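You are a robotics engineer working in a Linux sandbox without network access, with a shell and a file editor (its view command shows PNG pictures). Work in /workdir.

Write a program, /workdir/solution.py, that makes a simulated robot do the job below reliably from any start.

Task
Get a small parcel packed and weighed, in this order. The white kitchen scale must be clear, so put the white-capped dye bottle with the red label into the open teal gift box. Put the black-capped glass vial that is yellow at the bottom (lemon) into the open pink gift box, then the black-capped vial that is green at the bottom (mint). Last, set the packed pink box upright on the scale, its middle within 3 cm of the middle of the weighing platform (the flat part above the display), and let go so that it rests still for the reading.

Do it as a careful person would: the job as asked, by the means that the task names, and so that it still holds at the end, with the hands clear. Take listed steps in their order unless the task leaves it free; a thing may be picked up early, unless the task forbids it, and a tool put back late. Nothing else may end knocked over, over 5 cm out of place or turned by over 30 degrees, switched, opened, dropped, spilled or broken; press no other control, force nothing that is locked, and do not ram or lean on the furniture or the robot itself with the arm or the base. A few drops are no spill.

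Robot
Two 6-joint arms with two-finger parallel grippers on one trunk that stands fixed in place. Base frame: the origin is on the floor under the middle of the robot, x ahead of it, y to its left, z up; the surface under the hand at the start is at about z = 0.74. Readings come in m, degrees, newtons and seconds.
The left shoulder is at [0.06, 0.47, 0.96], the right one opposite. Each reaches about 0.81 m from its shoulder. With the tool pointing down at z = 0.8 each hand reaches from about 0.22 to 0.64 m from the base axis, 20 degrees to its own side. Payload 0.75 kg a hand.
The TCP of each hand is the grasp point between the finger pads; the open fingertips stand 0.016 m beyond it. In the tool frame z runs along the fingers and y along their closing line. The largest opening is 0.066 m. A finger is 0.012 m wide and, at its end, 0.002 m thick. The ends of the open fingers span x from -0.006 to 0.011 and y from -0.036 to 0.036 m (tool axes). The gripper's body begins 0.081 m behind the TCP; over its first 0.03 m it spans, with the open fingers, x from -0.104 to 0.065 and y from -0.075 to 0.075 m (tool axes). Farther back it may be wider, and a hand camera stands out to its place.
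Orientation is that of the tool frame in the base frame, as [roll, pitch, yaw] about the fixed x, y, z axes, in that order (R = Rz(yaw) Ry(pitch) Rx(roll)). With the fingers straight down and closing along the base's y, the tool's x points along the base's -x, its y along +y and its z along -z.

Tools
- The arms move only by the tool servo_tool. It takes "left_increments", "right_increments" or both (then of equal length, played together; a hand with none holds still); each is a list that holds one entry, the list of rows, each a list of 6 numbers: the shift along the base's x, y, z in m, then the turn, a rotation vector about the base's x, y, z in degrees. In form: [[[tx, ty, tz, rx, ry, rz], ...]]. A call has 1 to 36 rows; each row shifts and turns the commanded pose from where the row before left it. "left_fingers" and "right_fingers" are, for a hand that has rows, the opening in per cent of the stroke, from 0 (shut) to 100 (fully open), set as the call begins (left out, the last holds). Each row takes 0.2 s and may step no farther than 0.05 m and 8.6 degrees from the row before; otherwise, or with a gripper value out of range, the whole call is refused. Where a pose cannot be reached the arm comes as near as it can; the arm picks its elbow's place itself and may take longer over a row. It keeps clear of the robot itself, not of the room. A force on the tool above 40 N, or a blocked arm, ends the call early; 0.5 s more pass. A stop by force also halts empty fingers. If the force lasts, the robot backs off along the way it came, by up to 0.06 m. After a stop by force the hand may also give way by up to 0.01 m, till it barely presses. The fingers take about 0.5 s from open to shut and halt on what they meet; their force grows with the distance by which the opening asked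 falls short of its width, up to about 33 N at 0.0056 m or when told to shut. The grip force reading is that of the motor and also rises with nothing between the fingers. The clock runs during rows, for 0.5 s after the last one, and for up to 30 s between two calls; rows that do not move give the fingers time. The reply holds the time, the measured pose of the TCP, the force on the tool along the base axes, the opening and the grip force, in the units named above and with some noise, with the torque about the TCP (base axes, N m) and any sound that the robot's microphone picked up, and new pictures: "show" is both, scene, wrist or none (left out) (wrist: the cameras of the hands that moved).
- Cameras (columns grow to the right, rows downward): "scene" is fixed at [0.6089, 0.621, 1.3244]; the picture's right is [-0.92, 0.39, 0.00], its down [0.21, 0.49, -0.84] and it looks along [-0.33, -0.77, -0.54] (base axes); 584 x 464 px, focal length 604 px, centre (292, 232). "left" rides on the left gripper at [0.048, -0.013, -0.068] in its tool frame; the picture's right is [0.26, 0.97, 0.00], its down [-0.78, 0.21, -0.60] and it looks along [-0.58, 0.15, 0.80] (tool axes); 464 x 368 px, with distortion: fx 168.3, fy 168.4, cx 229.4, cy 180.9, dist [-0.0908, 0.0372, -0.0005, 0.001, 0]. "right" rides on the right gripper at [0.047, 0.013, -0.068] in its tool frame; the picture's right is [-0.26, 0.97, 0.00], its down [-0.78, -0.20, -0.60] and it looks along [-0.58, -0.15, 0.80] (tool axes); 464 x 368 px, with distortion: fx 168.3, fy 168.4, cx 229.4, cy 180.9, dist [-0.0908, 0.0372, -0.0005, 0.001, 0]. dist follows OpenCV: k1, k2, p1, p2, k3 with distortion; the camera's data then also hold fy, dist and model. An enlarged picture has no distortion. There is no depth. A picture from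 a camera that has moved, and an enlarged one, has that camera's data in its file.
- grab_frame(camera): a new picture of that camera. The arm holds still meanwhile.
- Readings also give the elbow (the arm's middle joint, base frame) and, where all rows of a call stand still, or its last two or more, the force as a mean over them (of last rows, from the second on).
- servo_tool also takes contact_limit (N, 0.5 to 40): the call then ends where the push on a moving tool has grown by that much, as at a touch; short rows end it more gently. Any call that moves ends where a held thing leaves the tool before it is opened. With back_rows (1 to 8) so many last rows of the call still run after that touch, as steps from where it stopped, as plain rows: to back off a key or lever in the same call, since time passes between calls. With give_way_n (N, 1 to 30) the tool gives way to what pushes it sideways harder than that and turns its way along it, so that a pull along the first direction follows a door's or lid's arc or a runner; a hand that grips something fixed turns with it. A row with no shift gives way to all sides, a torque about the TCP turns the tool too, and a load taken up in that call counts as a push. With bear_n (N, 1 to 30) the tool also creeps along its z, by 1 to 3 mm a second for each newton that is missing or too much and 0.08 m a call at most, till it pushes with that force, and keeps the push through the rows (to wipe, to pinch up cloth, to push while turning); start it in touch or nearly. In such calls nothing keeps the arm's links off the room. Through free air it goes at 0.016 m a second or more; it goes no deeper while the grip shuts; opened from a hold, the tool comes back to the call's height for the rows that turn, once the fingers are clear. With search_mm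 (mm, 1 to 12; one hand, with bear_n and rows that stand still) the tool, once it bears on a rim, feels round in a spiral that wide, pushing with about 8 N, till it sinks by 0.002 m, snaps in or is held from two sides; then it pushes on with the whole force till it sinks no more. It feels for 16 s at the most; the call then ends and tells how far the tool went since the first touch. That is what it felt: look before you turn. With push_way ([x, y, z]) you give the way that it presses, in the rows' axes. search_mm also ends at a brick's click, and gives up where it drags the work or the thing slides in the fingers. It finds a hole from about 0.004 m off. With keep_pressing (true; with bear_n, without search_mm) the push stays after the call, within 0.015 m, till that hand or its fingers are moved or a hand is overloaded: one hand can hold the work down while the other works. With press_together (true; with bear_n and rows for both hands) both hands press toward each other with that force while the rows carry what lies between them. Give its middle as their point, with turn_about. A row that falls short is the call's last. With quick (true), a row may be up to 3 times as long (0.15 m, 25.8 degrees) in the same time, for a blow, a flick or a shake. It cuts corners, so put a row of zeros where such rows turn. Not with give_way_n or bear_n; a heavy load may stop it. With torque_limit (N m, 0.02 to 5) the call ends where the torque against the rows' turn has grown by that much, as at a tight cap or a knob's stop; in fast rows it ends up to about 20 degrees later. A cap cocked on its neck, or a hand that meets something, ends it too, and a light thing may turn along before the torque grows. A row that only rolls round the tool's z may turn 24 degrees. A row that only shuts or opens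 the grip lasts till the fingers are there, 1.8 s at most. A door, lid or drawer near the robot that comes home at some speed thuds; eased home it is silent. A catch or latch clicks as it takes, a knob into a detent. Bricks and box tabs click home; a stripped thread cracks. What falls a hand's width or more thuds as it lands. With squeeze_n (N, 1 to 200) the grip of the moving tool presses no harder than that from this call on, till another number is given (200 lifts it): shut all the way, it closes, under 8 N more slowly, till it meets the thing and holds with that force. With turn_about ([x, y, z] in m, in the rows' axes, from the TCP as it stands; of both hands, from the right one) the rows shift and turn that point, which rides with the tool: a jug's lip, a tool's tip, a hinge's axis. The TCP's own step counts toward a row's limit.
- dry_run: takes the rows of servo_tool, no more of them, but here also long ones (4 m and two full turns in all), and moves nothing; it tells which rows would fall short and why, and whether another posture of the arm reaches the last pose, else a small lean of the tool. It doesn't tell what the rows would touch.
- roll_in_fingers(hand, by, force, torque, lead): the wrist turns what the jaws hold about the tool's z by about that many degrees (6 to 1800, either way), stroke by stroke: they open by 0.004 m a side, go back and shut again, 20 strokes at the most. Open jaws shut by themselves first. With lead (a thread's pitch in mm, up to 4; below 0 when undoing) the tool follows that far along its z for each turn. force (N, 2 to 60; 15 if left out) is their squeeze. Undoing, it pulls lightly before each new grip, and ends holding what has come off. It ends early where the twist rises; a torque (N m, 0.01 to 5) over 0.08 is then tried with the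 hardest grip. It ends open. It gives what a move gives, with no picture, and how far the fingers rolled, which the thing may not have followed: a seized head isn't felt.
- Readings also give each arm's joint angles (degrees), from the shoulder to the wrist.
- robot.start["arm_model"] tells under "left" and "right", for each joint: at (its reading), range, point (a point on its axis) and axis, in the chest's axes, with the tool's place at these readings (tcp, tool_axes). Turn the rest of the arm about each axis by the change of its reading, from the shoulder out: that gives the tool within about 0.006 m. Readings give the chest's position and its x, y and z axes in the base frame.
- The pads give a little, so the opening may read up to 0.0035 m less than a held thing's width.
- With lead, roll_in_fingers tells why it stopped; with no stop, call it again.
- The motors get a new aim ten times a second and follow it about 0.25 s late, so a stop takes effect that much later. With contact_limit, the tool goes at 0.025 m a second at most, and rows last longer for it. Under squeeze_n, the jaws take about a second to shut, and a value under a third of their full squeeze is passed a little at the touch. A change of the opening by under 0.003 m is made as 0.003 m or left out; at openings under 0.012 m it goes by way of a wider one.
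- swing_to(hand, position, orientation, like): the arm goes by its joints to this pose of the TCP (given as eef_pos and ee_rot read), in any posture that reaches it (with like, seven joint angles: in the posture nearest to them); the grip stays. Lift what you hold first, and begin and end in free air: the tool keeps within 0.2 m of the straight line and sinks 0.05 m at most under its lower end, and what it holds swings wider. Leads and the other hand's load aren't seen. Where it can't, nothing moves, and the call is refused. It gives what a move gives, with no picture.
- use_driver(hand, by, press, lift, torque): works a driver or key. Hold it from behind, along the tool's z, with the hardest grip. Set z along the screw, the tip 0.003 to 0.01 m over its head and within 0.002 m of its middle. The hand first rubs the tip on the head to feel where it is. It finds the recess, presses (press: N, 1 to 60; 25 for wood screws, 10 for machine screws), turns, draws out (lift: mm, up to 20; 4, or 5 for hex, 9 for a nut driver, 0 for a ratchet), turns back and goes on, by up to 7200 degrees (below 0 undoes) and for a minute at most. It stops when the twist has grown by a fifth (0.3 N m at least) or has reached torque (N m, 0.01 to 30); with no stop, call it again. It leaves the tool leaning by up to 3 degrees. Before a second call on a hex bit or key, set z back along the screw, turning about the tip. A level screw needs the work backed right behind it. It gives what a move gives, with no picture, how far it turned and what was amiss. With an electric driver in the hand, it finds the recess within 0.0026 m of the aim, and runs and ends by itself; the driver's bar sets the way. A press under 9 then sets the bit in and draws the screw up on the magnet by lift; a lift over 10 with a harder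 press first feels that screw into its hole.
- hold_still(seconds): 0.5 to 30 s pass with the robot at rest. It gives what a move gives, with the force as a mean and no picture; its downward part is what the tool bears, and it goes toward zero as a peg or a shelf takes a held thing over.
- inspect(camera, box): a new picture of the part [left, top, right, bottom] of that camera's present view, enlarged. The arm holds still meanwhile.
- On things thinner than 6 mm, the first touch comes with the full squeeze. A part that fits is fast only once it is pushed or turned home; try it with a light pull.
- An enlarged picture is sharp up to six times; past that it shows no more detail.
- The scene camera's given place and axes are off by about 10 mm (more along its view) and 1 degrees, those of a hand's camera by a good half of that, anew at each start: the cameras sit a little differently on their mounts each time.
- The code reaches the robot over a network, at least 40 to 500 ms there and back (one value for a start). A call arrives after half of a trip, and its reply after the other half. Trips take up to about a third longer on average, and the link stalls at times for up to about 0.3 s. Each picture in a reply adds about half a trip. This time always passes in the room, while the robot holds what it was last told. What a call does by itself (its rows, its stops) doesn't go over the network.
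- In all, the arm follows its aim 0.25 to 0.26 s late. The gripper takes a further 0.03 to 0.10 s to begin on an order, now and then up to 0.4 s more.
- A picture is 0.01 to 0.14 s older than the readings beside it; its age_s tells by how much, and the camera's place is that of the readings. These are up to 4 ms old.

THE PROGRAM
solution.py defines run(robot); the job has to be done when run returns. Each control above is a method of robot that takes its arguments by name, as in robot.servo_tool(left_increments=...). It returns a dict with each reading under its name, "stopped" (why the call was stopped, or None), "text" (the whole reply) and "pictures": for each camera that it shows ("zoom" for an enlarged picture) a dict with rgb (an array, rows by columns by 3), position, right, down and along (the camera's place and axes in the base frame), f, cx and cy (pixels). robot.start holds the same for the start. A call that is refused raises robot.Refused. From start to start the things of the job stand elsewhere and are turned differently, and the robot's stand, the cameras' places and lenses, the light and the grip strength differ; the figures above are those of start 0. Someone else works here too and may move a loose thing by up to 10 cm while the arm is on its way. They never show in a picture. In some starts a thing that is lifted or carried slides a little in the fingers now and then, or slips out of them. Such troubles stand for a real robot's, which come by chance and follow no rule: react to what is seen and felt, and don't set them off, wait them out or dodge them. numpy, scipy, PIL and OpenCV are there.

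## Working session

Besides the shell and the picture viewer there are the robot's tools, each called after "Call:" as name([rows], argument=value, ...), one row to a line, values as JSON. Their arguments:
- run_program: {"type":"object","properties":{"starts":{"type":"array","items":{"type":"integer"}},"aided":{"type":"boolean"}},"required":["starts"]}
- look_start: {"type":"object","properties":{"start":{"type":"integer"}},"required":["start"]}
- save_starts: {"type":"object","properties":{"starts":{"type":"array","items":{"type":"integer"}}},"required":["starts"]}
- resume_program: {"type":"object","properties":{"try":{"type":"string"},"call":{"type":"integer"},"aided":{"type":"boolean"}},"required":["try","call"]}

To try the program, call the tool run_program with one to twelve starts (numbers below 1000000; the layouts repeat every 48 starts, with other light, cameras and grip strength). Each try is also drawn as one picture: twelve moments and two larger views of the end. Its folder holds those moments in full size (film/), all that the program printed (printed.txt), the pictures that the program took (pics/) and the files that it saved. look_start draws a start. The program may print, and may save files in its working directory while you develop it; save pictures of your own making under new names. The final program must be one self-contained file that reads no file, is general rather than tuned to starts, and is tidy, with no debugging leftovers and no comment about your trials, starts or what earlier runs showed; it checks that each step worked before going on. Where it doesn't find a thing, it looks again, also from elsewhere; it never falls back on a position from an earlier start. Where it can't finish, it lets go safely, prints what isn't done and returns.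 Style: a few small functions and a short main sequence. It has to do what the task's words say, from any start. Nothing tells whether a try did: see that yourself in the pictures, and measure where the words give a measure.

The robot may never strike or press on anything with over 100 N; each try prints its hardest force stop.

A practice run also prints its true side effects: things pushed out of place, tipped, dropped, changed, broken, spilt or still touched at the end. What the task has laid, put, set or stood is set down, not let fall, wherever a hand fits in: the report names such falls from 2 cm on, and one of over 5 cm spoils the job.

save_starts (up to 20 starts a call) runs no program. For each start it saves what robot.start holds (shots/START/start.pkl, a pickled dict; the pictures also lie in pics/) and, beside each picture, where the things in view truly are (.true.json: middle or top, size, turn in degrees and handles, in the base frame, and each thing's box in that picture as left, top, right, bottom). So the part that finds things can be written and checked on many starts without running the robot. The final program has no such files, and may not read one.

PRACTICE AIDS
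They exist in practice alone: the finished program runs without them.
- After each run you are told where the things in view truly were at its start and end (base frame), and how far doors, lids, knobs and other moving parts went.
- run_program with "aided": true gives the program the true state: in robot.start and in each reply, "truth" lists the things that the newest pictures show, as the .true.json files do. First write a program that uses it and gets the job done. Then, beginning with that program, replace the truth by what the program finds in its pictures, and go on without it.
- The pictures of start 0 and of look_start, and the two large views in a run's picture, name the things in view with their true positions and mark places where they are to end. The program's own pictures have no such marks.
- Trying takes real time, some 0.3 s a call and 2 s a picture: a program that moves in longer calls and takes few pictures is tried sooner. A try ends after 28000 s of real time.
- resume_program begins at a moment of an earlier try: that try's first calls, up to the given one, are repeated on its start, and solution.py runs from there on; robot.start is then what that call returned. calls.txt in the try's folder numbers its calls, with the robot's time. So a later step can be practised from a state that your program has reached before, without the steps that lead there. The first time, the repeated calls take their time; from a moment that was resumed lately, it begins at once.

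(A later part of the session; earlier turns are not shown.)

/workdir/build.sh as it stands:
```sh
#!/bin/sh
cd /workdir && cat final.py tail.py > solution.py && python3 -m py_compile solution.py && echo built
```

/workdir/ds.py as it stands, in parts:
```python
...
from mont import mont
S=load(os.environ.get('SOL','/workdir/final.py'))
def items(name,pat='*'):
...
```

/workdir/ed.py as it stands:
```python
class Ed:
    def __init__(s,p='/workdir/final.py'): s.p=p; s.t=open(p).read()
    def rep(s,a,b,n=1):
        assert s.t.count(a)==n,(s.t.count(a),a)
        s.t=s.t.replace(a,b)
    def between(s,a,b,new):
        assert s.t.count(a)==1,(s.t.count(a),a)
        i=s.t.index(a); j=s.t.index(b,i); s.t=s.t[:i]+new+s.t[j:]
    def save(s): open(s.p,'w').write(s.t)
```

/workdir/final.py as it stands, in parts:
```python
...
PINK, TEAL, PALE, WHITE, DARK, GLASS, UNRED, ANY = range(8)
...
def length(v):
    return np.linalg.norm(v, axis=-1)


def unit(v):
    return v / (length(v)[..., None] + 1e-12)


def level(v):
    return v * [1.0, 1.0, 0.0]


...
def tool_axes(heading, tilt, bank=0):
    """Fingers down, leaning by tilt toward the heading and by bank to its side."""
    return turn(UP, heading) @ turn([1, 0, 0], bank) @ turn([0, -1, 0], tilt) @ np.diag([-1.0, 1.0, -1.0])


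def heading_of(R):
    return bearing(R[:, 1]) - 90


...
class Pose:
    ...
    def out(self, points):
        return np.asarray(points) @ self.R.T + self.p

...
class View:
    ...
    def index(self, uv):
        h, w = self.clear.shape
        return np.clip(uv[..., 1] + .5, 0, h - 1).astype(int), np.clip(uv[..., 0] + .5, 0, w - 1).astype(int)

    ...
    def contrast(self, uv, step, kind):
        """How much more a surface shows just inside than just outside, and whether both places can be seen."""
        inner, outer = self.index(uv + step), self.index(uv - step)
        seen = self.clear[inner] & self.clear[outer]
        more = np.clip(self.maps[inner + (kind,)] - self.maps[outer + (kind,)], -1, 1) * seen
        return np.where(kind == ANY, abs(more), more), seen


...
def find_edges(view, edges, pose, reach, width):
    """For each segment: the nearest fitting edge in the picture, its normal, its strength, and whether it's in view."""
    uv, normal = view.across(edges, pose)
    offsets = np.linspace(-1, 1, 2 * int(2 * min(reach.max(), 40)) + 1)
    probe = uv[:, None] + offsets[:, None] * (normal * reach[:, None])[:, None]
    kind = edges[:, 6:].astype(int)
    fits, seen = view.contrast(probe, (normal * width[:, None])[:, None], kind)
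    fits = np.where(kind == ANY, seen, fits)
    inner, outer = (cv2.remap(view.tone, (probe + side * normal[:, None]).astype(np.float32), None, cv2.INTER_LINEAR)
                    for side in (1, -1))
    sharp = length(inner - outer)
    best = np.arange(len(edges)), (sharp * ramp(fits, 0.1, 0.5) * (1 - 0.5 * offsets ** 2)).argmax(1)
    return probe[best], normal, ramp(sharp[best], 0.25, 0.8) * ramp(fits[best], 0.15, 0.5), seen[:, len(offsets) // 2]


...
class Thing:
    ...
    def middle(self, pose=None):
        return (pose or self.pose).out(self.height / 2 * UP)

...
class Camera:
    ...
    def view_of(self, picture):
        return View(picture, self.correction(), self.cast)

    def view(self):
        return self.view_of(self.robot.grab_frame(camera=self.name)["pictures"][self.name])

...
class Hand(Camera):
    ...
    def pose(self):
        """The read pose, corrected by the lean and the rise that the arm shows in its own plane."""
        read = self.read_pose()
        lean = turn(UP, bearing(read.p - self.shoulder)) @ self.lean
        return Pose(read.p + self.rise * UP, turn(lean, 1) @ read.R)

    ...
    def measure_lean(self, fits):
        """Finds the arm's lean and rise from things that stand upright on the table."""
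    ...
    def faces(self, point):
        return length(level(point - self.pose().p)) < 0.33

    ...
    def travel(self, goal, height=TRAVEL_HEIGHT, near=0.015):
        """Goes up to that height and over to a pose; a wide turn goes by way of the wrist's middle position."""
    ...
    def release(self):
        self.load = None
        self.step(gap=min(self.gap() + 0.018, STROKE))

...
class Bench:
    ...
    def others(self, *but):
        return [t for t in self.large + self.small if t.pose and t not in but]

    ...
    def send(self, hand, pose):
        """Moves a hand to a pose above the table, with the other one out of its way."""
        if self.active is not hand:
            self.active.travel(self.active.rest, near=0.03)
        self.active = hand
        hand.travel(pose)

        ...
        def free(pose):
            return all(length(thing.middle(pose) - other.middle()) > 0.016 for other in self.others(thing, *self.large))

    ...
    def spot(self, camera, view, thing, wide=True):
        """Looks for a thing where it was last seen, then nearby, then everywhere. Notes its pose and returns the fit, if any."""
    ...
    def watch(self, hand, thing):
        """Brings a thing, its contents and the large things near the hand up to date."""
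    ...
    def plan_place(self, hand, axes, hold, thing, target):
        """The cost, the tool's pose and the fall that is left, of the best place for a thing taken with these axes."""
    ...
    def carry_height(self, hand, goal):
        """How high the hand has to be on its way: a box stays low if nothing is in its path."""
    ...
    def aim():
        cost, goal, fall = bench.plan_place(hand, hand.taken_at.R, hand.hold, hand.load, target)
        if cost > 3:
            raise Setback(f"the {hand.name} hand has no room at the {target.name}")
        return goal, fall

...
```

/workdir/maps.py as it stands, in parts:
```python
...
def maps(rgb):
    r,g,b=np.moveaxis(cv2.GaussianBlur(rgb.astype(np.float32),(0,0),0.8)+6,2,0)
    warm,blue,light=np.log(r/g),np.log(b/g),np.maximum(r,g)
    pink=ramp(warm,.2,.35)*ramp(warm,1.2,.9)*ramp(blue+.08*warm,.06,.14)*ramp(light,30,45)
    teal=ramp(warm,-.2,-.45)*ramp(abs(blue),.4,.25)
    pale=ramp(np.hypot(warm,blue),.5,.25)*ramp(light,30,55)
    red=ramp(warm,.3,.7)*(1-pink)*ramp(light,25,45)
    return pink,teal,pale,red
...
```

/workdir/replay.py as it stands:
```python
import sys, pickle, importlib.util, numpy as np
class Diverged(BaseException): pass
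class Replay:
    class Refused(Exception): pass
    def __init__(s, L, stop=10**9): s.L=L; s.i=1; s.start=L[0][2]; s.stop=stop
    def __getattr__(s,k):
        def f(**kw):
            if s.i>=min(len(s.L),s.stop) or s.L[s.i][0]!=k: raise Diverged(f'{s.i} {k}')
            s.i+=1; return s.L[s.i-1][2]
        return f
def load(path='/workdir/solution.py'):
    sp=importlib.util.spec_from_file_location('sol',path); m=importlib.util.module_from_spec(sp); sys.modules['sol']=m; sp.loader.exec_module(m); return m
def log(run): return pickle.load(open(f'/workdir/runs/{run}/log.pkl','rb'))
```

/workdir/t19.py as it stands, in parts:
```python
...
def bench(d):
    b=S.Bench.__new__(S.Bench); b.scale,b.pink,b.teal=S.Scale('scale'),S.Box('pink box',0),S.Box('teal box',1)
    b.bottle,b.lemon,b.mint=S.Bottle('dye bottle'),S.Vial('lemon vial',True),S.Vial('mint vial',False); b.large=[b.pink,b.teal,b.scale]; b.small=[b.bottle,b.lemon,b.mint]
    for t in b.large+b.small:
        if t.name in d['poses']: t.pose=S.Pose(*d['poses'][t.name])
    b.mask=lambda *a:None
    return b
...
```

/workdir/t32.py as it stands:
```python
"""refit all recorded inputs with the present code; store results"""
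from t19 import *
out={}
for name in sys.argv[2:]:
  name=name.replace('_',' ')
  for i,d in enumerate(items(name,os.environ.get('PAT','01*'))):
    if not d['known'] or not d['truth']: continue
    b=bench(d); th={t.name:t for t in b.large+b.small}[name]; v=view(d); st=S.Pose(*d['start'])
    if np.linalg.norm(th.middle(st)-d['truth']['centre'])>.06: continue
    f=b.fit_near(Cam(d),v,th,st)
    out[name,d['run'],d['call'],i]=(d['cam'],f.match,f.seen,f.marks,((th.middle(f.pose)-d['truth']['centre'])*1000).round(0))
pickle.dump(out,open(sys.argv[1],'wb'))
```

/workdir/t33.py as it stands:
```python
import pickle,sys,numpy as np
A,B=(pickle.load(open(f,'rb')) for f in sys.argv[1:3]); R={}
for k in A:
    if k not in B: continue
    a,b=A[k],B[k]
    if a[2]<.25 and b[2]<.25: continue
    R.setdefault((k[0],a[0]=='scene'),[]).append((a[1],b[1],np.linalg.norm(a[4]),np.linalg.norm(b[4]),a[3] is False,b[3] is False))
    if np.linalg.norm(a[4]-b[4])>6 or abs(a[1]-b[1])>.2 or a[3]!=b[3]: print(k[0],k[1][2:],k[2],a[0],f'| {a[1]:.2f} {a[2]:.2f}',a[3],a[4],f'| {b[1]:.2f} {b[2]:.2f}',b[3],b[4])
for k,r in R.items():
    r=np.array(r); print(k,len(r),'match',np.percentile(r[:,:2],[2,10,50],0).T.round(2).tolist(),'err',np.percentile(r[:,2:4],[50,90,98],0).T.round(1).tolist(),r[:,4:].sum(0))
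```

```bash
cd /workdir && grep -v "  mv " runs/012_start20/dev.txt | awk -F'[][]' '$2<=22' | cut -c1-150 | head -70; echo ...;  grep -v "  mv " runs/012_start20/dev.txt | awk -F'[][]' '($2>=206 && $2<=216) || $2>=310' | cut -c1-150
```

```text
[4]  search pink box 0.3 [0.9, 0.59, 0.5, 0.3] 0.7s
[4]  fit scene pink box m0.94 s1.00 True [ 0.386 -0.084  0.733] err [-7.  1. -6.] tilt [ 1.4 -1.1] yaw71
[4] SPOT scene pink box m0.94 s1.00 [ 0.386 -0.084  0.733] [-7.  1. -6.]
[4]  search teal box 0.3 [0.88, 0.37, 0.36, 0.32] 0.7s
[4]  fit scene teal box m0.90 s1.00 True [0.532 0.223 0.739] err [-5.  4. -1.] tilt [-0.7  0.1] yaw4
[4] SPOT scene teal box m0.90 s1.00 [0.532 0.223 0.739] [-5.  4. -1.]
[4]  search scale 0.3 [0.92, 0.43, 0.38, 0.37] 1.4s
[4]  fit scene scale m0.97 s1.00 True [0.336 0.16  0.743] err [-4. 10.  3.] tilt [-0.3 -1.3] yaw-0
[4] SPOT scene scale m0.97 s1.00 [0.336 0.16  0.743] [-4. 10.  3.]
[4]  search dye bottle 0.3 [0.66, 0.44, 0.39, 0.38] 0.5s
[5]  fit scene dye bottle m0.97 s1.00 True [0.353 0.16  0.76 ] err [-5. 10.  7.] tilt [ 0.  -0.2] yaw0
[5] SPOT scene dye bottle m0.97 s1.00 [0.353 0.16  0.76 ] [-5. 10.  7.]
[5]  search lemon vial 0.3 [0.76, 0.5, 0.48, 0.47] 0.4s
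[6]  fit scene lemon vial m1.00 s1.00 True [0.474 0.025 0.736] err [-6.  5. -2.] tilt [ 0.1 -1.1] yaw-2
[6] SPOT scene lemon vial m1.00 s1.00 [0.474 0.025 0.736] [-6.  5. -2.]
[6]  search mint vial 0.3 [0.76, 0.5, 0.48, 0.47] 0.4s
[7]  fit scene mint vial m1.00 s0.33 None [ 0.413 -0.214  0.741] err [-7. 16.  3.] tilt [ 0.3 -0.3] yaw-2
[8]  fit scene mint vial m0.80 s0.31 None [0.595 0.156 0.74 ] err [175. 386.   2.] tilt [-0.1 -1.1] yaw-0
[9]  fit scene mint vial m0.44 s0.81 False [0.476 0.078 0.743] err [ 56. 308.   5.] tilt [-0.2 -0.1] yaw1
[9]  search mint vial 0.3 [0.72, 0.59, 0.58, 0.54] 5.6s
[10]  fit scene mint vial m0.76 s1.00 True [ 0.473 -0.017  0.756] err [ 53. 243. -14.] tilt [ 1.4 57.2] yaw-91
[10] SPOT scene mint vial None
[12]  fit right pink box m0.93 s0.84 True [ 0.408 -0.075  0.746] err [11. 11.  7.] tilt [-3.4  0.9] yaw78
[12] SPOT right pink box m0.93 s0.84 [ 0.408 -0.075  0.746] [11. 11.  7.]
[12]  fit right scale m0.93 s0.57 True [0.333 0.154 0.733] err [-8.  4. -7.] tilt [-3.6  0.9] yaw6
[12] SPOT right scale m0.93 s0.57 [0.333 0.154 0.733] [-8.  4. -7.]
[12] LEAN right [3.4 1.5 0. ] -2.2 mount [-4.  -1.1  5.3]
[15]  fit left pink box m0.95 s0.27 True [ 0.397 -0.077  0.735] err [ 4.  8. -4.] tilt [ 0.8 -1.1] yaw73
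[15] SPOT left pink box m0.95 s0.27 [ 0.397 -0.077  0.735] [ 4.  8. -4.]
[15]  fit left teal box m0.94 s0.65 True [0.54  0.228 0.738] err [ 4.  8. -1.] tilt [-0.1 -0.8] yaw5
[15] SPOT left teal box m0.94 s0.65 [0.54  0.228 0.738] [ 4.  8. -1.]
[15]  fit left scale m0.94 s0.63 True [0.341 0.157 0.738] err [ 1.  7. -2.] tilt [0.4 0.5] yaw1
[15] SPOT left scale m0.94 s0.63 [0.341 0.157 0.738] [ 1.  7. -2.]
[15] LEAN left [-0.2 -0.6  0. ] 1.8 mount [-0.5 -1.1 -3.3]
[15]  fit left pink box m0.95 s0.27 True [ 0.399 -0.082  0.738] err [ 5.  3. -2.] tilt [ 0.6 -0.3] yaw73
[15] SPOT left pink box m0.95 s0.27 [ 0.399 -0.082  0.738] [ 5.  3. -2.]
[15]  fit left teal box m0.94 s0.64 True [0.541 0.226 0.74 ] err [5. 7. 1.] tilt [-0.3 -0.1] yaw5
[15] SPOT left teal box m0.94 s0.64 [0.541 0.226 0.74 ] [5. 7. 1.]
[15]  fit left scale m0.95 s0.64 True [0.342 0.154 0.74 ] err [2. 4. 0.] tilt [0.  0.2] yaw1
[15] SPOT left scale m0.95 s0.64 [0.342 0.154 0.74 ] [2. 4. 0.]
[16]  search mint vial 0.3 [0.73, 0.48, 0.39, 0.37] 0.3s
[17]  fit left mint vial m0.27 s0.13 None [0.504 0.293 0.74 ] err [ 84. 523.   2.] tilt [ 0.1 -0.1] yaw0
[18]  fit left mint vial m0.43 s1.00 True [ 0.75  -0.145  0.741] err [330.  85.   3.] tilt [-0.5  0.1] yaw-0
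[19]  fit left mint vial m0.29 s1.00 True [0.427 0.228 0.758] err [  7. 458.  20.] tilt [-0.   0.2] yaw0
[19]  search mint vial 0.3 [0.58, 0.57, 0.57, 0.47] 5.7s
[20]  fit left mint vial m0.38 s1.00 True [0.293 0.062 0.768] err [-147.  314.    0.] tilt [-38.9  42.1] yaw133
[21]  fit left mint vial m0.06 s0.04 None [0.594 0.325 0.751] err [146. 547. -17.] tilt [-55.4 -14.7] yaw-165
[22]  fit left mint vial m0.41 s1.00 True [ 0.551 -0.019  0.75 ] err [105. 225. -18.] tilt [-49.8  28.4] yaw143
[22] SPOT left mint vial None
...
[206]  fit right pink box m0.97 s0.59 None [ 0.403 -0.079  0.74 ] err [9. 8. 1.] tilt [-0.4  0.8] yaw77
[206] SPOT right pink box m0.97 s0.59 [ 0.403 -0.079  0.74 ] [9. 8. 1.]
[207]  fit right mint vial m0.22 s1.00 False [ 0.461 -0.024  0.75 ] err [ 46. 235. -18.] tilt [11.  56.2] yaw-101
[207]  search mint vial 0.12 [0.61, 0.33, 0.32, 0.09] 0.1s
[207]  fit right mint vial m0.35 s1.00 False [0.445 0.13  0.759] err [ 25. 360.  20.] tilt [-0.1 -0.1] yaw-0
[208]  fit right mint vial m0.24 s0.62 False [ 0.476 -0.024  0.74 ] err [ 56. 206.   1.] tilt [ 0.  -0.1] yaw0
[208]  search mint vial 0.12 [0.54, 0.46, 0.36, 0.18] 0.7s
[209]  fit right mint vial m0.51 s1.00 True [ 0.445 -0.136  0.757] err [  7. 117. -11.] tilt [-35.5  44.9] yaw-52
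[209]  fit right mint vial m0.56 s0.62 False [0.429 0.076 0.77 ] err [  9. 336.   2.] tilt [-0.9 57.3] yaw108
[210]  fit right mint vial m0.33 s0.15 None [ 0.479 -0.037  0.75 ] err [ 88. 186. -18.] tilt [ 55.5 -14.2] yaw166
[210]  search mint vial 0.3 [0.68, 0.64, 0.38, 0.35] 0.5s
[211]  fit right mint vial m1.00 s0.65 None [ 0.444 -0.226  0.736] err [24.  4. -2.] tilt [-0.  -0.5] yaw-0
[212]  fit right mint vial m0.32 s1.00 True [ 0.787 -0.144  0.741] err [367.  86.   3.] tilt [-0.3  0.1] yaw0
[213]  fit right mint vial m0.11 s0.13 None [ 0.501 -0.043  0.74 ] err [ 81. 187.   1.] tilt [0. 0.] yaw-0
[213]  search mint vial 0.3 [0.61, 0.59, 0.51, 0.5] 4.3s
[214]  fit right mint vial m0.37 s1.00 True [ 0.51  -0.273  0.753] err [ 60. -39. -15.] tilt [-56.7   7.9] yaw171
[215]  fit right mint vial m0.50 s1.00 True [ 0.444 -0.138  0.756] err [  6. 116. -12.] tilt [-33.9  46.2] yaw126
[216]  fit right mint vial m0.46 s0.94 False [ 0.441 -0.325  0.751] err [ 32. -68. -17.] tilt [21.7 53. ] yaw67
[216] SPOT right mint vial None
[312] TOUCH pink box [ 0.  -2.8 -1.9]
[316]  fit left scale m1.00 s0.18 None [0.339 0.155 0.739] err [-1.  5. -1.] tilt [ 0. -0.] yaw-0
[316]  search scale 0.12 [0.54, 0.49, 0.29, 0.26] 0.1s
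[316]  fit left scale m0.57 s0.09 None [0.335 0.055 0.74 ] err [ -5. -95.   0.] tilt [-0. -0.] yaw-3
[316]  fit left scale m0.57 s0.09 None [0.335 0.055 0.74 ] err [ -5. -95.   0.] tilt [-0. -0.] yaw177
[316]  fit left scale m0.60 s0.14 None [0.362 0.075 0.74 ] err [ 22. -75.   0.] tilt [ 0. -0.] yaw89
[316]  fit left scale m0.60 s0.14 None [0.362 0.075 0.74 ] err [ 22. -75.   0.] tilt [ 0. -0.] yaw-91
[316]  fit left scale m1.00 s0.09 None [0.363 0.22  0.74 ] err [23. 70. -0.] tilt [-0. -0.] yaw90
[316]  fit left scale m1.00 s0.09 None [0.363 0.22  0.74 ] err [23. 70. -0.] tilt [-0. -0.] yaw-90
[316]  search scale 0.3 [0.58, 0.48, 0.46, 0.46] 0.8s
[316]  fit left scale m0.71 s0.09 None [0.336 0.06  0.74 ] err [ -4. -90.   0.] tilt [-0. -0.] yaw-3
[316]  fit left scale m0.71 s0.09 None [0.336 0.06  0.74 ] err [ -4. -90.   0.] tilt [-0. -0.] yaw177
[316]  fit left scale m0.50 s0.09 None [0.335 0.05  0.74 ] err [  -5. -100.    0.] tilt [-0. -0.] yaw-3
[316]  fit left scale m0.50 s0.09 None [0.335 0.05  0.74 ] err [  -5. -100.    0.] tilt [-0. -0.] yaw177
[316]  fit left scale m0.00 s0.00 None [0.62 0.2  0.74] err [280.  50.   0.] tilt [0. 0.] yaw90
[316]  fit left scale m0.00 s0.00 None [0.62 0.2  0.74] err [280.  50.   0.] tilt [0. 0.] yaw-90
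[316] SPOT left scale None
[316]  fit left pink box m0.86 s0.62 None [0.358 0.158 0.757] err [-2.  2. -1.] tilt [-0.  -0.6] yaw3
[316] SPOT left pink box m0.86 s0.62 [0.358 0.158 0.757] [-2.  2. -1.]
[317]  fit scene scale m0.85 s0.70 True [0.345 0.161 0.742] err [ 5. 11.  2.] tilt [ 0.3 -0.6] yaw-0
[317] SPOT scene scale m0.85 s0.70 [0.345 0.161 0.742] [ 5. 11.  2.]
[317]  fit scene pink box m0.78 s0.70 True [0.361 0.155 0.748] err [  1.  -0. -10.] tilt [-0.1 -0. ] yaw1
[317] SPOT scene pink box m0.78 s0.70 [0.361 0.155 0.748] [  1.  -0. -10.]
[317] PLAN pink box left head-89 tilt0 0.1s
[319]  fit left pink box m0.63 s0.60 None [0.365 0.16  0.758] err [5. 5. 1.] tilt [0.1 0.7] yaw3
[319]  search pink box 0.12 [0.56, 0.46, 0.22, 0.21] 0.1s
[319]  fit left pink box m0.67 s0.60 None [0.365 0.165 0.758] err [ 5. 10.  1.] tilt [-0.1  0.3] yaw2
[319]  fit left pink box m0.67 s0.60 None [0.365 0.165 0.758] err [ 5. 10.  1.] tilt [-0.1  0.2] yaw2
[319]  fit left pink box m0.74 s0.59 None [0.319 0.162 0.766] err [-40.   8.   9.] tilt [0.1 0.5] yaw1
[319] SPOT left pink box m0.63 s0.60 [0.365 0.16  0.758] [5. 5. 1.]
[319]  fit left teal box m0.75 s0.49 True [0.542 0.226 0.744] err [5. 7. 5.] tilt [-0.8 -0.1] yaw3
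[319] SPOT left teal box m0.75 s0.49 [0.542 0.226 0.744] [5. 7. 5.]
[319]  fit left scale m0.91 s0.63 True [0.344 0.157 0.741] err [4. 7. 1.] tilt [-0.3  0.1] yaw1
[319] SPOT left scale m0.91 s0.63 [0.344 0.157 0.741] [4. 7. 1.]
[321]  fit left teal box m0.74 s0.49 True [0.542 0.226 0.744] err [5. 7. 5.] tilt [-0.6 -0.2] yaw4
[321] SPOT left teal box m0.74 s0.49 [0.542 0.226 0.744] [5. 7. 5.]
[321]  fit left pink box m0.72 s0.74 None [0.364 0.164 0.76 ] err [4. 9. 2.] tilt [0.6 0.7] yaw2
[321] SPOT left pink box m0.72 s0.74 [0.364 0.164 0.76 ] [4. 9. 2.]
[321] PLAN pink box left head-88 tilt0 0.0s
[324]  fit left pink box m0.75 s0.69 None [0.364 0.16  0.761] err [4. 6. 4.] tilt [-0.1  1.1] yaw2
[324] SPOT left pink box m0.75 s0.69 [0.364 0.16  0.761] [4. 6. 4.]
[326]  fit left pink box m0.75 s0.68 None [0.363 0.159 0.759] err [3. 3. 1.] tilt [ 0.2 -0.3] yaw2
[326] SPOT left pink box m0.75 s0.68 [0.363 0.159 0.759] [3. 3. 1.]
[328] GRIP pink box 0.0021 [3.2 0.6 9.2]
[328] PLACE pink box 0.02 [0.297 0.151 0.852] head-88 fall 0
[328] CARRY 0.887
[330]  fit left scale m0.92 s0.47 True [0.344 0.156 0.74 ] err [4. 6. 0.] tilt [-0.  0.] yaw1
[330] SPOT left scale m0.92 s0.47 [0.344 0.156 0.74 ] [4. 6. 0.]
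[330] PLACE pink box 0.02 [0.296 0.15  0.852] head-88 fall 0
[344] TOUCH pink box [-0.2 -1.6  0. ]
[347]  fit left scale m0.95 s0.63 True [0.344 0.157 0.74 ] err [4. 7. 0.] tilt [0.1 0. ] yaw1
[347] SPOT left scale m0.95 s0.63 [0.344 0.157 0.74 ] [4. 7. 0.]
[347]  fit left pink box m0.68 s0.70 None [0.363 0.16  0.759] err [4. 9. 2.] tilt [0.3 0.3] yaw3
[347]  search pink box 0.12 [0.56, 0.35, 0.24, 0.22] 0.1s
[347]  fit left pink box m0.65 s0.68 None [0.318 0.159 0.762] err [-41.   8.   5.] tilt [-0.   0.2] yaw1
[347]  fit left pink box m0.68 s0.70 None [0.364 0.16  0.758] err [ 5. 10.  1.] tilt [-0.1  0.4] yaw3
[347]  fit left pink box m0.62 s0.68 None [0.318 0.159 0.762] err [-41.   8.   5.] tilt [0.  0.2] yaw1
[347] SPOT left pink box m0.68 s0.70 [0.363 0.16  0.759] [4. 9. 2.]
[347] PRINT The parcel is packed and stands on the scale.
[348] WALL {'servo_tool': 279.00035095214844, 'grab_frame': 45.51624369621277, 'inspect': 164.803475856781} 132.917174201
```

```bash
cd /workdir && (python3 mkset.py 012_start8 012_start11 012_start12 012_start13 012_start15 012_start16 & python3 mkset.py 012_start20 012_start21 012_start22 012_start23 012_start25 012_start28; wait); awk -F'[][]' '$2>=121 && $2<=165' runs/012_start16/dev.txt | grep -v " fit " | cut -c1-140; python3 t29.py $(cd runs; ls -d 012_*) | grep "^012"
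```

```text
012_start20 253 348 348
012_start21 68 139 139
012_start22 66 141 141
012_start23 77 143 143
012_start25 70 140 140
012_start28 71 139 139
012_start8 53 135 135
012_start11 141 184 184
012_start12 96 181 181
012_start13 71 140 140
012_start15 90 149 149
012_start16 115 200 200
[121] SPOT right mint vial m0.88 s1.00 [ 0.392 -0.144  0.741] [ 1. -4. -1.]
[121] PLAN pink box left head-94 tilt32 0.2s
[122]   mv r [-189.6 -264.2   51.4] 73d  -> [ 204.1 -398.  1021.2] F [8. 6. 4.] gap 0.0344 t251 
[123]   mv r [ -4.1  -2.  -19.7] 6d  -> [ 199.1 -400.4 1005. ] F [-1.  1.  6.] gap 0.0344 t253 
[124]   mv l [ 150.8 -312.4  -82.8] 31d  -> [347.   92.2 936.7] F [-5. 15. -1.] gap 0.0468 t256 
[125] SPOT left pink box m0.89 s0.36 [ 0.384 -0.136  0.739] [-16. -23.  -0.]
[125] SPOT left teal box m0.88 s0.82 [0.574 0.109 0.734] [ -9. -26.  -6.]
[126] SPOT scene scale m0.92 s0.79 [0.39  0.14  0.738] [ -1. -10.  -2.]
[127]   mv l [ -23.1 -154.1    6.5] 89d  -> [324.  -63.9 940.6] F [-14.  18.  -4.] gap 0.0468 t261 
[128]   mv l [-0.1  2.   2.6] 6d  -> [326.8 -63.7 926. ] F [ 14. -20.  -0.] gap 0.0468 t263 
[129]   mv l [-2.9  1.8 17.2] 2d  -> [323.8 -63.1 943. ] F [ 14. -19.   0.] gap 0.0468 t264 
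[130]   mv l [0. 0. 0.] 0d 51.515151515151516 -> [323.7 -62.8 943.2] F [  8. -10.  -4.] gap 0.0338 t265 
[131] SPOT left pink box m0.89 s0.96 [ 0.397 -0.118  0.74 ] [-2. -6.  1.]
[131] PLAN pink box left head-91 tilt36 0.0s
[132]   mv l [ 10.1 -52.6  -0. ] 5d  -> [ 331.5 -111.8  957.8] F [-11.  22.  -3.] gap 0.0338 t267 
[133]   mv l [  2.3  -3.6 -53.6] 1d  -> [ 333.1 -119.7  911.9] F [ 3. -5.  5.] gap 0.0338 t268 
[134]   mv l [ 0.7  4.3 -9.7] 1d  -> [ 333.9 -116.3  901.4] F [-0. -3.  5.] gap 0.0338 t269 
[135] SPOT left pink box m0.96 s0.54 [ 0.395 -0.118  0.742] [-4. -6.  2.]
[136]   mv l [ -2.4   2.5 -30.9] 0d  -> [ 331.8 -113.4  869.9] F [ 3. -6.  6.] gap 0.0338 t271 
[137] SPOT left pink box m0.71 s0.59 [ 0.396 -0.122  0.739] [ -3. -10.  -0.]
[138]   mv l [  0.4  -4.2 -31.9] 0d  -> [ 333.9 -114.7  838.4] F [ 4. -5.  5.] gap 0.0338 t272 
[139]   mv l [-1.7 -2.9 -2.4] 0d  -> [ 330.8 -115.3  832.9] F [-3.  8.  4.] gap 0.0338 t273 
[140]   mv l [0. 0. 0.] 0d 0.0 -> [ 330.5 -115.4  831.2] F [-8. 12.  4.] gap 0.002 t275 
[140] GRIP pink box 0.002 [-1.6  1.8  5.3]
[140] PLACE pink box 0.30 [0.409 0.082 0.844] head-1 fall 0
[140] CARRY 0.955
[141]   mv l [  0.   0. 155.] 1d  -> [ 332.1 -117.6  954.1] F [ -1.   3. -10.] gap 0.002 t280 
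[142]   mv l [ 77.2 199.2   4.1] 90d  -> [407.1  79.6 983.7] F [-4.  8. -6.] gap 0.002 t288 
[143]   mv l [  2.2   2.  -25.5] 8d  -> [411.3  81.3 952.7] F [  8. -17.  -2.] gap 0.002 t290 
[144] SPOT left teal box m1.00 s0.35 [0.575 0.111 0.737] [ -8. -24.  -2.]
[145] SPOT scene scale m0.93 s0.55 [0.389 0.141 0.737] [-1. -9. -3.]
[145] PLACE pink box 0.27 [0.409 0.082 0.844] head-1 fall 0
[146]   mv l [ -2.    0.3 -78.8] 1d  -> [408.5  81.3 893.5] F [ 2. -4.  5.] gap 0.002 t294 
[147]   mv l [  0.8   0.3 -19.6] 2d  -> [408.7  83.6 871.9] F [-4.  3.  3.] gap 0.002 t296 
[148]   mv l [ 0.  0. -3.] 0d  -> [408.1  83.8 867.2] F [-5.  7.  2.] gap 0.002 t297 
[149]   mv l [ 0.  0. -3.] 0d  -> [408.3  83.5 864.7] F [-4.  5.  4.] gap 0.002 t298 
[150]   mv l [ 0.  0. -3.] 0d  -> [409.1  83.2 862.7] F [-4.  4.  4.] gap 0.002 t299 
[151]   mv l [ 0.  0. -3.] 0d  -> [409.4  82.9 859.1] F [-3.  4.  3.] gap 0.002 t300 
[152]   mv l [ 0.  0. -3.] 0d  -> [409.9  81.8 858.4] F [ 2. -4.  5.] gap 0.002 t301 
[153]   mv l [ 0.  0. -3.] 0d  -> [409.6  82.2 856.2] F [ 2. -5.  4.] gap 0.002 t302 
[154]   mv l [ 0.  0. -3.] 0d  -> [409.8  82.2 854.8] F [ 2. -4.  6.] gap 0.002 t303 
[155]   mv l [ 0.  0. -3.] 0d  -> [410.9  81.8 854.1] F [ 1. -2.  8.] gap 0.002 t304 
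[156]   mv l [ 0.  0. -3.] 0d  -> [411.9  81.8 852.7] F [ 1. -3.  9.] gap 0.002 t304 
[157]   mv l [ 0.  0. -3.] 0d  -> [412.2  81.6 850.2] F [-1.  1.  9.] gap 0.002 t306 
[158]   mv l [ 0.  0. -3.] 0d  -> [412.3  80.6 849.9] F [-0. -2. 12.] gap 0.002 t306 
[159]   mv l [ 0.  0. -3.] 0d  -> [412.7  80.1 849.8] F [-1. -3. 14.] gap 0.002 t308 
[159] TOUCH pink box [ 3.4 -1.5  2.9]
[160]   mv l [0. 0. 0.] 0d 30.303030303030297 -> [411.1  82.5 838.8] F [ 2. -5.  6.] gap 0.02 t309 
[161]   mv l [  0.    0.  132.4] 0d  -> [409.8  83.7 946.9] F [-0.  2. -9.] gap 0.02 t310 
[162]   mv l [-69.1  -0.1  -3.7] 2d  -> [342.4  81.1 951.7] F [  7. -16.  -2.] gap 0.02 t312 
[163]  search scale 0.12 [0.38, 0.34, 0.28, 0.25] 0.1s
[163]  search scale 0.3 [0.57, 0.39, 0.34, 0.3] 0.9s
[163] SPOT left scale None
[163] SPOT left pink box m0.94 s0.64 [0.416 0.142 0.755] [-11. -19.  -2.]
[164] SPOT scene scale m0.97 s0.57 [0.389 0.14  0.737] [ -1. -10.  -3.]
[164] SPOT scene pink box m0.88 s0.92 [0.426 0.156 0.752] [-4. -6. -6.]
[164] PLAN pink box left head0 tilt0 0.1s
[165]   mv l [ 65.9 125.3  -8.5] 36d  -> [404.2 207.3 955.5] F [-14.   9.  -3.] gap 0.02 t317 
012_start11 left end off [ 1. -6.] | grip [  5.  64. -48.] 1 lift [  1.  64. -49.] 2 carried [  9.  65. -41.] 6 down [  6.  64. -43.] 2 free [  8.  63. -36.] 0
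012_start12 left end off [1. 1.] | grip [  6. -71. -38.] 0 lift [  5. -68. -40.] 2 carried [  5. -68. -43.] 3 down [  2. -69. -43.] 0 free [  5. -70. -34.] 0
012_start13 left end off [-3. -4.] | grip [ -4. -68. -46.] 0 lift [ -6. -65. -48.] 3 carried [ -3. -66. -46.] 4 down [ -6. -68. -45.] 1 free [ -6. -68. -44.] 0
012_start15 left end off [ 6. -5.] | grip [ -5.  72. -46.] 0 lift [ -6.  69. -46.] 1 carried [ -1.  73. -47.] 3 down [ -3.  74. -47.] 0 free [ -1.  72. -38.] 0
012_start16 left end off [ 3. -1.] | grip [ -2. -56. -46.] 0 lift [ -5. -56. -47.] 3 carried [ -1. -56. -46.] 2 down [ -3. -56. -45.] 0 free [ -1. -57. -40.] 0Traceback (most recent call last):
  File "/workdir/t29.py", line 16, in <module>
    print(run,h,'end off',((np.array(box(j,pan)['centre'])-pan)*1000).round(0)[:2],'| grip',*rel(i-1),'lift',*rel(i),'carried',*rel(i+1),'down',*rel(j-1),'free',*rel(j)); print('   ',spots,'|',g,'|',t); print('   ',*sc)
                                                                                                                                ~~~^^^^^
  File "/workdir/t29.py", line 11, in rel
    r=L[k][2]; p=np.array(r[h+'_eef_pos']); b=box(k,p); R=Ro.from_euler('xyz',r[h+'_ee_rot'],degrees=True).as_matrix(); y=R[:,1]*[1,1,0]; y/=np.linalg.norm(y); x=np.cross(y,[0,0,1]); d=np.array(b['centre'])-p
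                          ~^^^^^^^^^^^^^^
KeyError: 'left_eef_pos'
```

```bash
cd /workdir && python3 - <<'E'
t=open('final.py').read()
a="    fits = np.where(kind == ANY, seen, fits)\n"
assert a in t
for i,k in ((1,.3),(2,.45)):
    open(f'/tmp/v{i}.py','w').write(t.replace(a,a+f"    fits = np.maximum(fits, {k} * seen * (kind == PALE) * view.maps[view.index(probe + (normal * width[:, None])[:, None]) + (PALE,)])\n"))
E
export PAT='01[12]*'; (python3 t32.py /tmp/a.pk pink_box teal_box &  SOL=/tmp/v1.py python3 t32.py /tmp/c.pk pink_box teal_box; wait;  SOL=/tmp/v2.py python3 t32.py /tmp/d.pk pink_box teal_box ); python3 t33.py /tmp/a.pk /tmp/c.pk; echo; python3 t33.py /tmp/a.pk /tmp/d.pk
```

```text
pink box 1_start17 135 left | 0.75 0.71 None [1. 9. 5.] | 0.70 0.70 None [4. 6. 0.]
pink box 1_start26 220 left | 0.61 0.79 True [ 7. -8.  6.] | 0.82 0.76 True [ 7. -6.  6.]
pink box 1_start6 138 left | 0.50 0.61 None [1. 8. 4.] | 0.71 0.62 None [1. 8. 3.]
pink box 1_start6 140 left | 0.33 0.45 None [3. 8. 4.] | 0.57 0.46 None [ 7. 17. 12.]
pink box 1_start6 169 left | 0.68 0.71 None [-5. 13. 11.] | 0.69 0.73 None [2. 7. 3.]
pink box 1_start9 167 left | 0.78 0.71 None [-11.  -0.   9.] | 0.70 0.77 None [  1. -13.  -8.]
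pink box 2_start16 199 left | 0.63 0.61 None [-6.  1.  7.] | 0.62 0.68 None [ 7. -6. -2.]
pink box 2_start23 12 left | 0.83 0.29 True [ -0. -21.  -3.] | 0.85 0.27 True [ -5. -16.  -0.]
pink box 2_start25 75 right | 0.82 0.46 True [1. 3. 3.] | 0.83 0.49 True [ 1.  5. -3.]
pink box 2_start8 111 left | 0.75 0.55 None [ 7.  1. -2.] | 0.78 0.49 None [4. 7. 0.]
teal box 1_start9 21 left | 0.61 0.60 True [-13. -13.  -9.] | 0.65 0.60 True [-13.  -5.  -7.]
teal box 2_start16 38 left | 0.58 0.41 True [ -6. -19.   0.] | 0.66 0.42 True [ -1. -19.  -4.]
teal box 2_start23 107 left | 0.58 0.46 True [24.  5.  4.] | 0.72 0.42 True [15. 10.  9.]
teal box 2_start25 19 left | 0.83 0.38 True [ 5. -3. -2.] | 0.85 0.38 True [10. -1. -5.]
('pink box', False) 382 match [[0.6, 0.73, 0.92], [0.69, 0.79, 0.92]] err [[6.8, 15.9, 24.6], [6.7, 16.1, 23.3]] [0. 0.]
('pink box', True) 29 match [[0.77, 0.82, 0.92], [0.79, 0.86, 0.92]] err [[10.0, 15.0, 16.3], [10.2, 14.6, 16.5]] [0. 0.]
('teal box', False) 223 match [[0.53, 0.62, 0.81], [0.57, 0.72, 0.84]] err [[9.3, 19.2, 25.9], [9.4, 19.1, 26.6]] [1. 1.]
('teal box', True) 5 match [[0.81, 0.82, 0.84], [0.84, 0.85, 0.87]] err [[7.3, 9.5, 9.5], [7.7, 9.5, 9.5]] [0. 0.]

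pink box 1_start10 96 right | 0.70 0.50 True [-5. -7.  2.] | 0.91 0.50 True [-4. -4. -2.]
pink box 1_start17 55 left | 0.87 0.80 None [7. 4. 3.] | 0.91 0.80 True [7. 4. 3.]
pink box 1_start17 135 left | 0.75 0.71 None [1. 9. 5.] | 0.93 0.70 None [4. 6. 0.]
pink box 1_start19 45 right | 0.60 0.46 True [ 1.  5. -3.] | 0.90 0.46 True [ 1.  3. -3.]
pink box 1_start24 112 right | 0.60 0.54 None [5. 4. 3.] | 0.92 0.54 None [5. 4. 2.]
pink box 1_start26 220 left | 0.61 0.79 True [ 7. -8.  6.] | 0.93 0.75 True [ 7. -6.  6.]
pink box 1_start3 94 right | 0.76 0.61 None [ 1. -1.  0.] | 0.96 0.61 None [ 1. -1. -1.]
pink box 1_start3 106 right | 0.71 0.73 None [ 1. -1. -0.] | 0.92 0.73 None [ 1. -2. -1.]
pink box 1_start6 19 left | 0.61 0.45 True [10.  9. -5.] | 0.84 0.42 True [ 5.  9. -5.]
pink box 1_start6 99 right | 0.71 0.80 None [-1. -2. -0.] | 0.93 0.80 None [-1. -3. -0.]
pink box 1_start6 136 left | 0.50 0.68 None [1. 8. 4.] | 0.82 0.71 None [6. 8. 3.]
pink box 1_start6 138 left | 0.50 0.61 None [1. 8. 4.] | 0.92 0.62 None [2. 8. 3.]
pink box 1_start6 140 left | 0.33 0.45 None [3. 8. 4.] | 0.75 0.48 None [6. 8. 3.]
pink box 1_start6 169 left | 0.68 0.71 None [-5. 13. 11.] | 0.89 0.71 None [3. 8. 3.]
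pink box 1_start9 140 left | 0.70 0.61 None [-3. -7. -1.] | 0.94 0.62 None [-3. -7. -1.]
pink box 1_start9 142 left | 0.65 0.36 None [-2. -7. -1.] | 0.94 0.36 None [-2. -6. -2.]
pink box 1_start9 167 left | 0.78 0.71 None [-11.  -0.   9.] | 0.73 0.71 None [-7. -3.  5.]
pink box 2_start11 69 right | 0.44 0.34 None [ 1. 10.  4.] | 0.70 0.34 None [ 1. 10.  3.]
pink box 2_start16 199 left | 0.63 0.61 None [-6.  1.  7.] | 0.84 0.68 None [ 7. -6. -2.]
pink box 2_start20 287 left | 0.69 0.36 None [ 4. -0.  1.] | 0.94 0.36 None [ 3. -0.  0.]
pink box 2_start20 319 left | 0.63 0.60 None [5. 5. 1.] | 0.75 0.60 None [ 7.  0. -2.]
pink box 2_start21 109 right | 0.70 0.55 None [ 0. -3. -0.] | 0.95 0.55 None [ 0. -3. -0.]
pink box 2_start25 75 right | 0.82 0.46 True [1. 3. 3.] | 0.90 0.49 True [ 1.  5. -3.]
pink box 2_start8 111 left | 0.75 0.55 None [ 7.  1. -2.] | 0.85 0.47 None [4. 7. 0.]
teal box 1_start10 28 left | 0.68 0.59 True [ 6. -4.  3.] | 0.92 0.59 True [ 6. -3.  3.]
teal box 1_start19 45 right | 0.62 0.86 True [10. -3. -5.] | 0.87 0.86 True [10. -3. -6.]
teal box 1_start19 49 right | 0.58 0.64 True [ 8. -0. -4.] | 0.90 0.65 True [ 8.  1. -5.]
teal box 1_start19 52 right | 0.58 0.68 True [ 8.  1. -4.] | 0.91 0.70 True [ 8.  1. -5.]
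teal box 1_start26 51 right | 0.65 0.75 True [-9.  2.  1.] | 0.93 0.75 True [-9.  1.  2.]
teal box 1_start3 12 left | 0.69 0.62 True [-8. -2.  4.] | 0.69 0.66 True [ 6.  3. -5.]
teal box 1_start7 47 left | 0.69 0.39 True [23.  5.  1.] | 0.75 0.33 True [11. -2. 10.]
teal box 1_start9 15 left | 0.65 0.39 True [11. -9.  1.] | 0.93 0.40 True [11. -8.  2.]
teal box 1_start9 21 left | 0.61 0.60 True [-13. -13.  -9.] | 0.79 0.60 True [-14.  -5.  -7.]
teal box 1_start9 24 left | 0.56 0.51 True [-11. -16. -12.] | 0.93 0.51 True [-11. -16. -13.]
teal box 1_start9 31 left | 0.80 0.66 True [-3. -6.  0.] | 0.84 0.69 True [-6. -8.  5.]
teal box 1_start9 53 left | 0.62 0.40 True [  2. -13.   5.] | 0.76 0.42 True [ 3. -7.  5.]
teal box 1_start9 109 left | 0.57 0.62 True [  9. -11.  -0.] | 0.80 0.61 True [  9. -10.   1.]
teal box 2_start11 46 right | 0.56 0.68 True [ 16. -10.   0.] | 0.92 0.69 True [18. -9. -1.]
teal box 2_start11 50 right | 0.51 0.61 True [16. -5. -1.] | 0.90 0.61 True [15. -5. -1.]
teal box 2_start11 53 right | 0.56 0.64 True [18. -5. -0.] | 0.88 0.64 True [16. -5. -0.]
teal box 2_start11 73 right | 0.57 0.58 True [18. -4. -3.] | 0.91 0.58 True [18. -3. -4.]
teal box 2_start11 76 right | 0.42 0.53 True [18. -4. -2.] | 0.76 0.53 True [17. -6.  0.]
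teal box 2_start12 19 left | 0.64 0.51 True [ 5. -5. -1.] | 0.93 0.53 True [ 3. -5. -0.]
teal box 2_start12 21 left | 0.55 0.47 True [ 6. -7.  1.] | 0.93 0.46 True [ 6. -6.  1.]
teal box 2_start12 146 left | 0.60 0.33 None [-16.  -5.   1.] | 0.44 0.33 False [  4. -13.  -3.]
teal box 2_start16 15 left | 0.70 0.74 True [ -6. -14.   3.] | 0.91 0.72 True [ -6. -15.   2.]
teal box 2_start16 19 left | 0.64 0.68 True [ -5. -14.   2.] | 0.90 0.69 True [ -5. -14.   2.]
teal box 2_start16 38 left | 0.58 0.41 True [ -6. -19.   0.] | 0.79 0.43 True [ -1. -19.  -4.]
teal box 2_start16 50 left | 0.62 0.49 True [ -6. -17.   2.] | 0.83 0.47 True [ -6. -17.   2.]
teal box 2_start16 53 scene | 0.84 0.85 True [-3. -6. -0.] | 0.92 0.85 True [ -3. -11.   7.]
teal box 2_start16 125 left | 0.88 0.82 True [ -9. -26.  -6.] | 0.17 0.72 True [48.  6.  1.]
teal box 2_start23 12 left | 0.75 0.80 True [-3. 16. -1.] | 0.95 0.80 True [-3. 15. -2.]
teal box 2_start23 19 left | 0.69 0.90 True [ 2. 25. -1.] | 0.90 0.90 True [ 3. 26. -1.]
teal box 2_start23 21 left | 0.52 0.93 True [11. 29. -0.] | 0.88 0.90 True [ 6. 30.  1.]
teal box 2_start23 29 left | 0.64 0.36 None [1. 4. 0.] | 0.95 0.35 None [0. 4. 1.]
teal box 2_start23 49 right | 0.63 0.59 True [ 3. -0. -1.] | 0.95 0.59 True [ 3. -0. -2.]
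teal box 2_start23 52 right | 0.65 0.62 True [ 2.  1. -2.] | 0.93 0.61 True [ 2.  1. -1.]
teal box 2_start23 107 left | 0.58 0.46 True [24.  5.  4.] | 0.90 0.42 True [15.  9. 10.]
('pink box', False) 382 match [[0.6, 0.73, 0.92], [0.75, 0.84, 0.94]] err [[6.8, 15.9, 24.6], [6.7, 16.0, 22.9]] [0. 0.]
('pink box', True) 29 match [[0.77, 0.82, 0.92], [0.84, 0.88, 0.93]] err [[10.0, 15.0, 16.3], [10.6, 16.1, 17.4]] [0. 0.]
('teal box', False) 223 match [[0.53, 0.62, 0.81], [0.64, 0.77, 0.89]] err [[9.3, 19.2, 25.9], [9.4, 18.8, 26.6]] [1. 2.]
('teal box', True) 5 match [[0.81, 0.82, 0.84], [0.87, 0.88, 0.89]] err [[7.3, 9.5, 9.5], [8.1, 11.8, 13.1]] [0. 0.]
```

```bash
cd /workdir && python3 - <<'E'
from ed import Ed
e=Ed()
e.rep('''    fits, seen = view.contrast(probe, (normal * width[:, None])[:, None], kind)
    fits = np.where(kind == ANY, seen, fits)
''','''    step = (normal * width[:, None])[:, None]
    fits, seen = view.contrast(probe, step, kind)
    pale_on_pale = (kind == PALE) * view.maps[view.index(probe + step) + (PALE,)]
    fits = np.maximum(fits, seen * np.where(kind == ANY, 1, 0.35 * pale_on_pale))
''')
e.rep('''    def backed_off(self):
''','''    def plumb(self):
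        """The same place and heading of a tool, with the fingers straight down."""
        return Pose(self.p, tool_axes(heading_of(self.R), 0))

    def backed_off(self):
''')
e.rep('''        bench.send(hand, goal.backed_off())
        bench.watch(hand, target)
''','''        bench.send(hand, goal.plumb().backed_off())
        bench.watch(hand, target)
''')
e.rep('''    hand.release()
    hand.travel(goal.backed_off())
''','''    hand.release()
    hand.travel((goal if thing in bench.small else goal.plumb()).backed_off())
''')
e.rep('''        cost, goal, fall = bench.plan_place(hand, hand.taken_at.R, hand.hold, hand.load, target)
''','''        cost, goal, fall = bench.plan_place(hand, hand.taken_at.R, hand.hold, thing, target)
''')
e.rep('''    goal, fall = aim()
    height = bench.carry_height(hand, goal)
    hand.travel(goal.backed_off() if hand.load in bench.small else''','''    thing = hand.load
    goal, fall = aim()
    height = bench.carry_height(hand, goal)
    hand.travel(goal.backed_off() if thing in bench.small else''')
e.rep('''        miss = box.pose.p - self.pose.out(self.pan)
        return length(level(miss)) < 0.018 and abs(miss[2]) < 0.012 and box.pose.R[2, 2] > 0.99
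''','''        return length(level(box.pose.p - self.pose.out(self.pan))) < 0.018 and box.pose.R[2, 2] > 0.99
''')
e.rep('''            if fit.match > 0.45 and fit.seen > 0.2 and fit.marks is not False:
''','''            shift = length(level(thing.middle(fit.pose) - thing.middle()))
            if fit.match > 0.45 and fit.seen > 0.12 + 5 * shift and fit.marks is not False:
''')
e.rep('''        def free(pose):
            return all(length(thing.middle(pose) - other.middle()) > 0.016 for other in self.others(thing, *self.large))
''','''        def free(pose):
            ray, rivals = unit(thing.middle(pose) - view.eye), self.others(thing, *self.large) if thing in self.small else []
            return all(length(np.cross(ray, rival.middle() - view.eye)) > 0.016 for rival in rivals)
''')
e.rep("if thing in self.large or free(rough)][:3]","if free(rough)][:3]")
e.rep("and (thing in self.large or free(fit.pose)):","and free(fit.pose):")
e.between('''        for hand in self.hands[::-1]:
            for lookout in hand.lookouts:''','''        missing = [thing for thing''','''        for hand in self.hands[::-1]:
            view = self.calibrate(hand)
            for thing in self.small:
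                if not thing.pose and self.large_known():
                    self.spot(hand, view, thing)
        XXX
''') if 0 else None
e.save()
E
grep -n "def survey" -A 26 final.py
```

```text
946:    def survey(self):
947-        """Finds the things, and by the large ones the errors of both arms and of the scene camera."""
948-        for hand in self.hands:
949-            hand.travel(hand.rest, near=0.03)
950-        view = self.scene.view()
951-        sighted = {thing: thing.pose.p for thing in self.large + self.small if self.spot(self.scene, view, thing)}
952-        for hand in self.hands[::-1]:
953-            for lookout in hand.lookouts:
954-                self.send(hand, lookout)
955-                view = hand.view()
956-                near = [thing for thing in self.large if not thing.pose or hand.faces(thing.pose.p)]
957-                fits = [fit for thing in near if (fit := self.spot(hand, view, thing))]
958-                if fits:
959-                    hand.measure_lean(fits)
960-                    break
961-        view = self.active.view_of(view.picture)
962-        errors = [thing.pose.p - sighted[thing] for thing in self.large if self.spot(self.active, view, thing) and thing in sighted]
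963-        self.scene.offset = np.median(errors or [np.zeros(3)], 0)
964-        for thing in sighted.keys() & self.small:
965-            thing.pose = thing.pose.shifted(self.scene.offset)
966-        missing = [thing for thing in self.large + self.small if not thing.pose]
967-        if missing:
968-            self.find(*missing)
969-
970-    # Planning
971-
972-    def obstacles(self, point, *but):
```

```bash
cd /workdir && python3 - <<'E'
from ed import Ed
e=Ed()
e.between('''    def survey(self):''','''        errors = [thing.pose.p - sighted''','''    def calibrate(self, hand):
        """Measures an arm's errors by the large things. Returns its camera's last view, corrected."""
        for lookout in hand.lookouts:
            self.send(hand, lookout)
            view = hand.view()
            near = [thing for thing in self.large if not thing.pose or hand.faces(thing.pose.p)]
            if fits := [fit for thing in near if (fit := self.spot(hand, view, thing))]:
                hand.measure_lean(fits)
                break
        return hand.view_of(view.picture)

    def survey(self):
        """Finds the things, and the errors of both arms and of the scene camera."""
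        for hand in self.hands:
            hand.travel(hand.rest, near=0.03)
        view = self.scene.view()
        sighted = {thing: thing.pose.p for thing in self.large + self.small if self.spot(self.scene, view, thing)}
        for hand in self.hands[::-1]:
            view = self.calibrate(hand)
            for thing in self.small:
                if not thing.pose:
                    self.spot(hand, view, thing)
''')
e.save()
E
./build.sh; export PAT='01[12]*'; python3 t32.py /tmp/c.pk pink_box teal_box;  python3 t33.py /tmp/a.pk /tmp/c.pk | tail -22
```

```text
built
teal box 1_start19 49 right | 0.58 0.64 True [ 8. -0. -4.] | 0.80 0.65 True [ 8.  1. -5.]
teal box 1_start19 52 right | 0.58 0.68 True [ 8.  1. -4.] | 0.80 0.70 True [ 8.  1. -5.]
teal box 1_start7 47 left | 0.69 0.39 True [23.  5.  1.] | 0.68 0.33 True [11. -3. 10.]
teal box 1_start9 21 left | 0.61 0.60 True [-13. -13.  -9.] | 0.69 0.60 True [-13.  -5.  -7.]
teal box 1_start9 24 left | 0.56 0.51 True [-11. -16. -12.] | 0.81 0.51 True [-11. -16. -13.]
teal box 2_start11 46 right | 0.56 0.68 True [ 16. -10.   0.] | 0.80 0.69 True [17. -9. -1.]
teal box 2_start11 50 right | 0.51 0.61 True [16. -5. -1.] | 0.77 0.61 True [15. -4. -1.]
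teal box 2_start11 53 right | 0.56 0.64 True [18. -5. -0.] | 0.77 0.64 True [19. -5. -0.]
teal box 2_start11 73 right | 0.57 0.58 True [18. -4. -3.] | 0.80 0.58 True [17. -3. -4.]
teal box 2_start11 76 right | 0.42 0.53 True [18. -4. -2.] | 0.60 0.52 True [ 19. -12.  -1.]
teal box 2_start12 21 left | 0.55 0.47 True [ 6. -7.  1.] | 0.80 0.47 True [ 6. -6.  1.]
teal box 2_start12 146 left | 0.60 0.33 None [-16.  -5.   1.] | 0.39 0.33 None [  5. -12.  -3.]
teal box 2_start16 38 left | 0.58 0.41 True [ -6. -19.   0.] | 0.68 0.42 True [ -1. -19.  -4.]
teal box 2_start16 125 left | 0.88 0.82 True [ -9. -26.  -6.] | 0.16 0.72 True [47.  5.  1.]
teal box 2_start23 21 left | 0.52 0.93 True [11. 29. -0.] | 0.74 0.90 True [ 6. 30.  1.]
teal box 2_start23 29 left | 0.64 0.36 None [1. 4. 0.] | 0.85 0.35 None [0. 4. 2.]
teal box 2_start23 49 right | 0.63 0.59 True [ 3. -0. -1.] | 0.83 0.59 True [ 3. -0. -2.]
teal box 2_start23 107 left | 0.58 0.46 True [24.  5.  4.] | 0.77 0.43 True [14. 10. 10.]
('pink box', False) 382 match [[0.6, 0.73, 0.92], [0.72, 0.81, 0.93]] err [[6.8, 15.9, 24.6], [6.7, 15.9, 22.2]] [0. 0.]
('pink box', True) 29 match [[0.77, 0.82, 0.92], [0.8, 0.86, 0.92]] err [[10.0, 15.0, 16.3], [10.2, 14.8, 16.1]] [0. 0.]
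('teal box', False) 223 match [[0.53, 0.62, 0.81], [0.6, 0.74, 0.85]] err [[9.3, 19.2, 25.9], [9.3, 19.1, 26.8]] [1. 1.]
('teal box', True) 5 match [[0.81, 0.82, 0.84], [0.87, 0.87, 0.87]] err [[7.3, 9.5, 9.5], [9.1, 9.5, 9.5]] [0. 0.]
```

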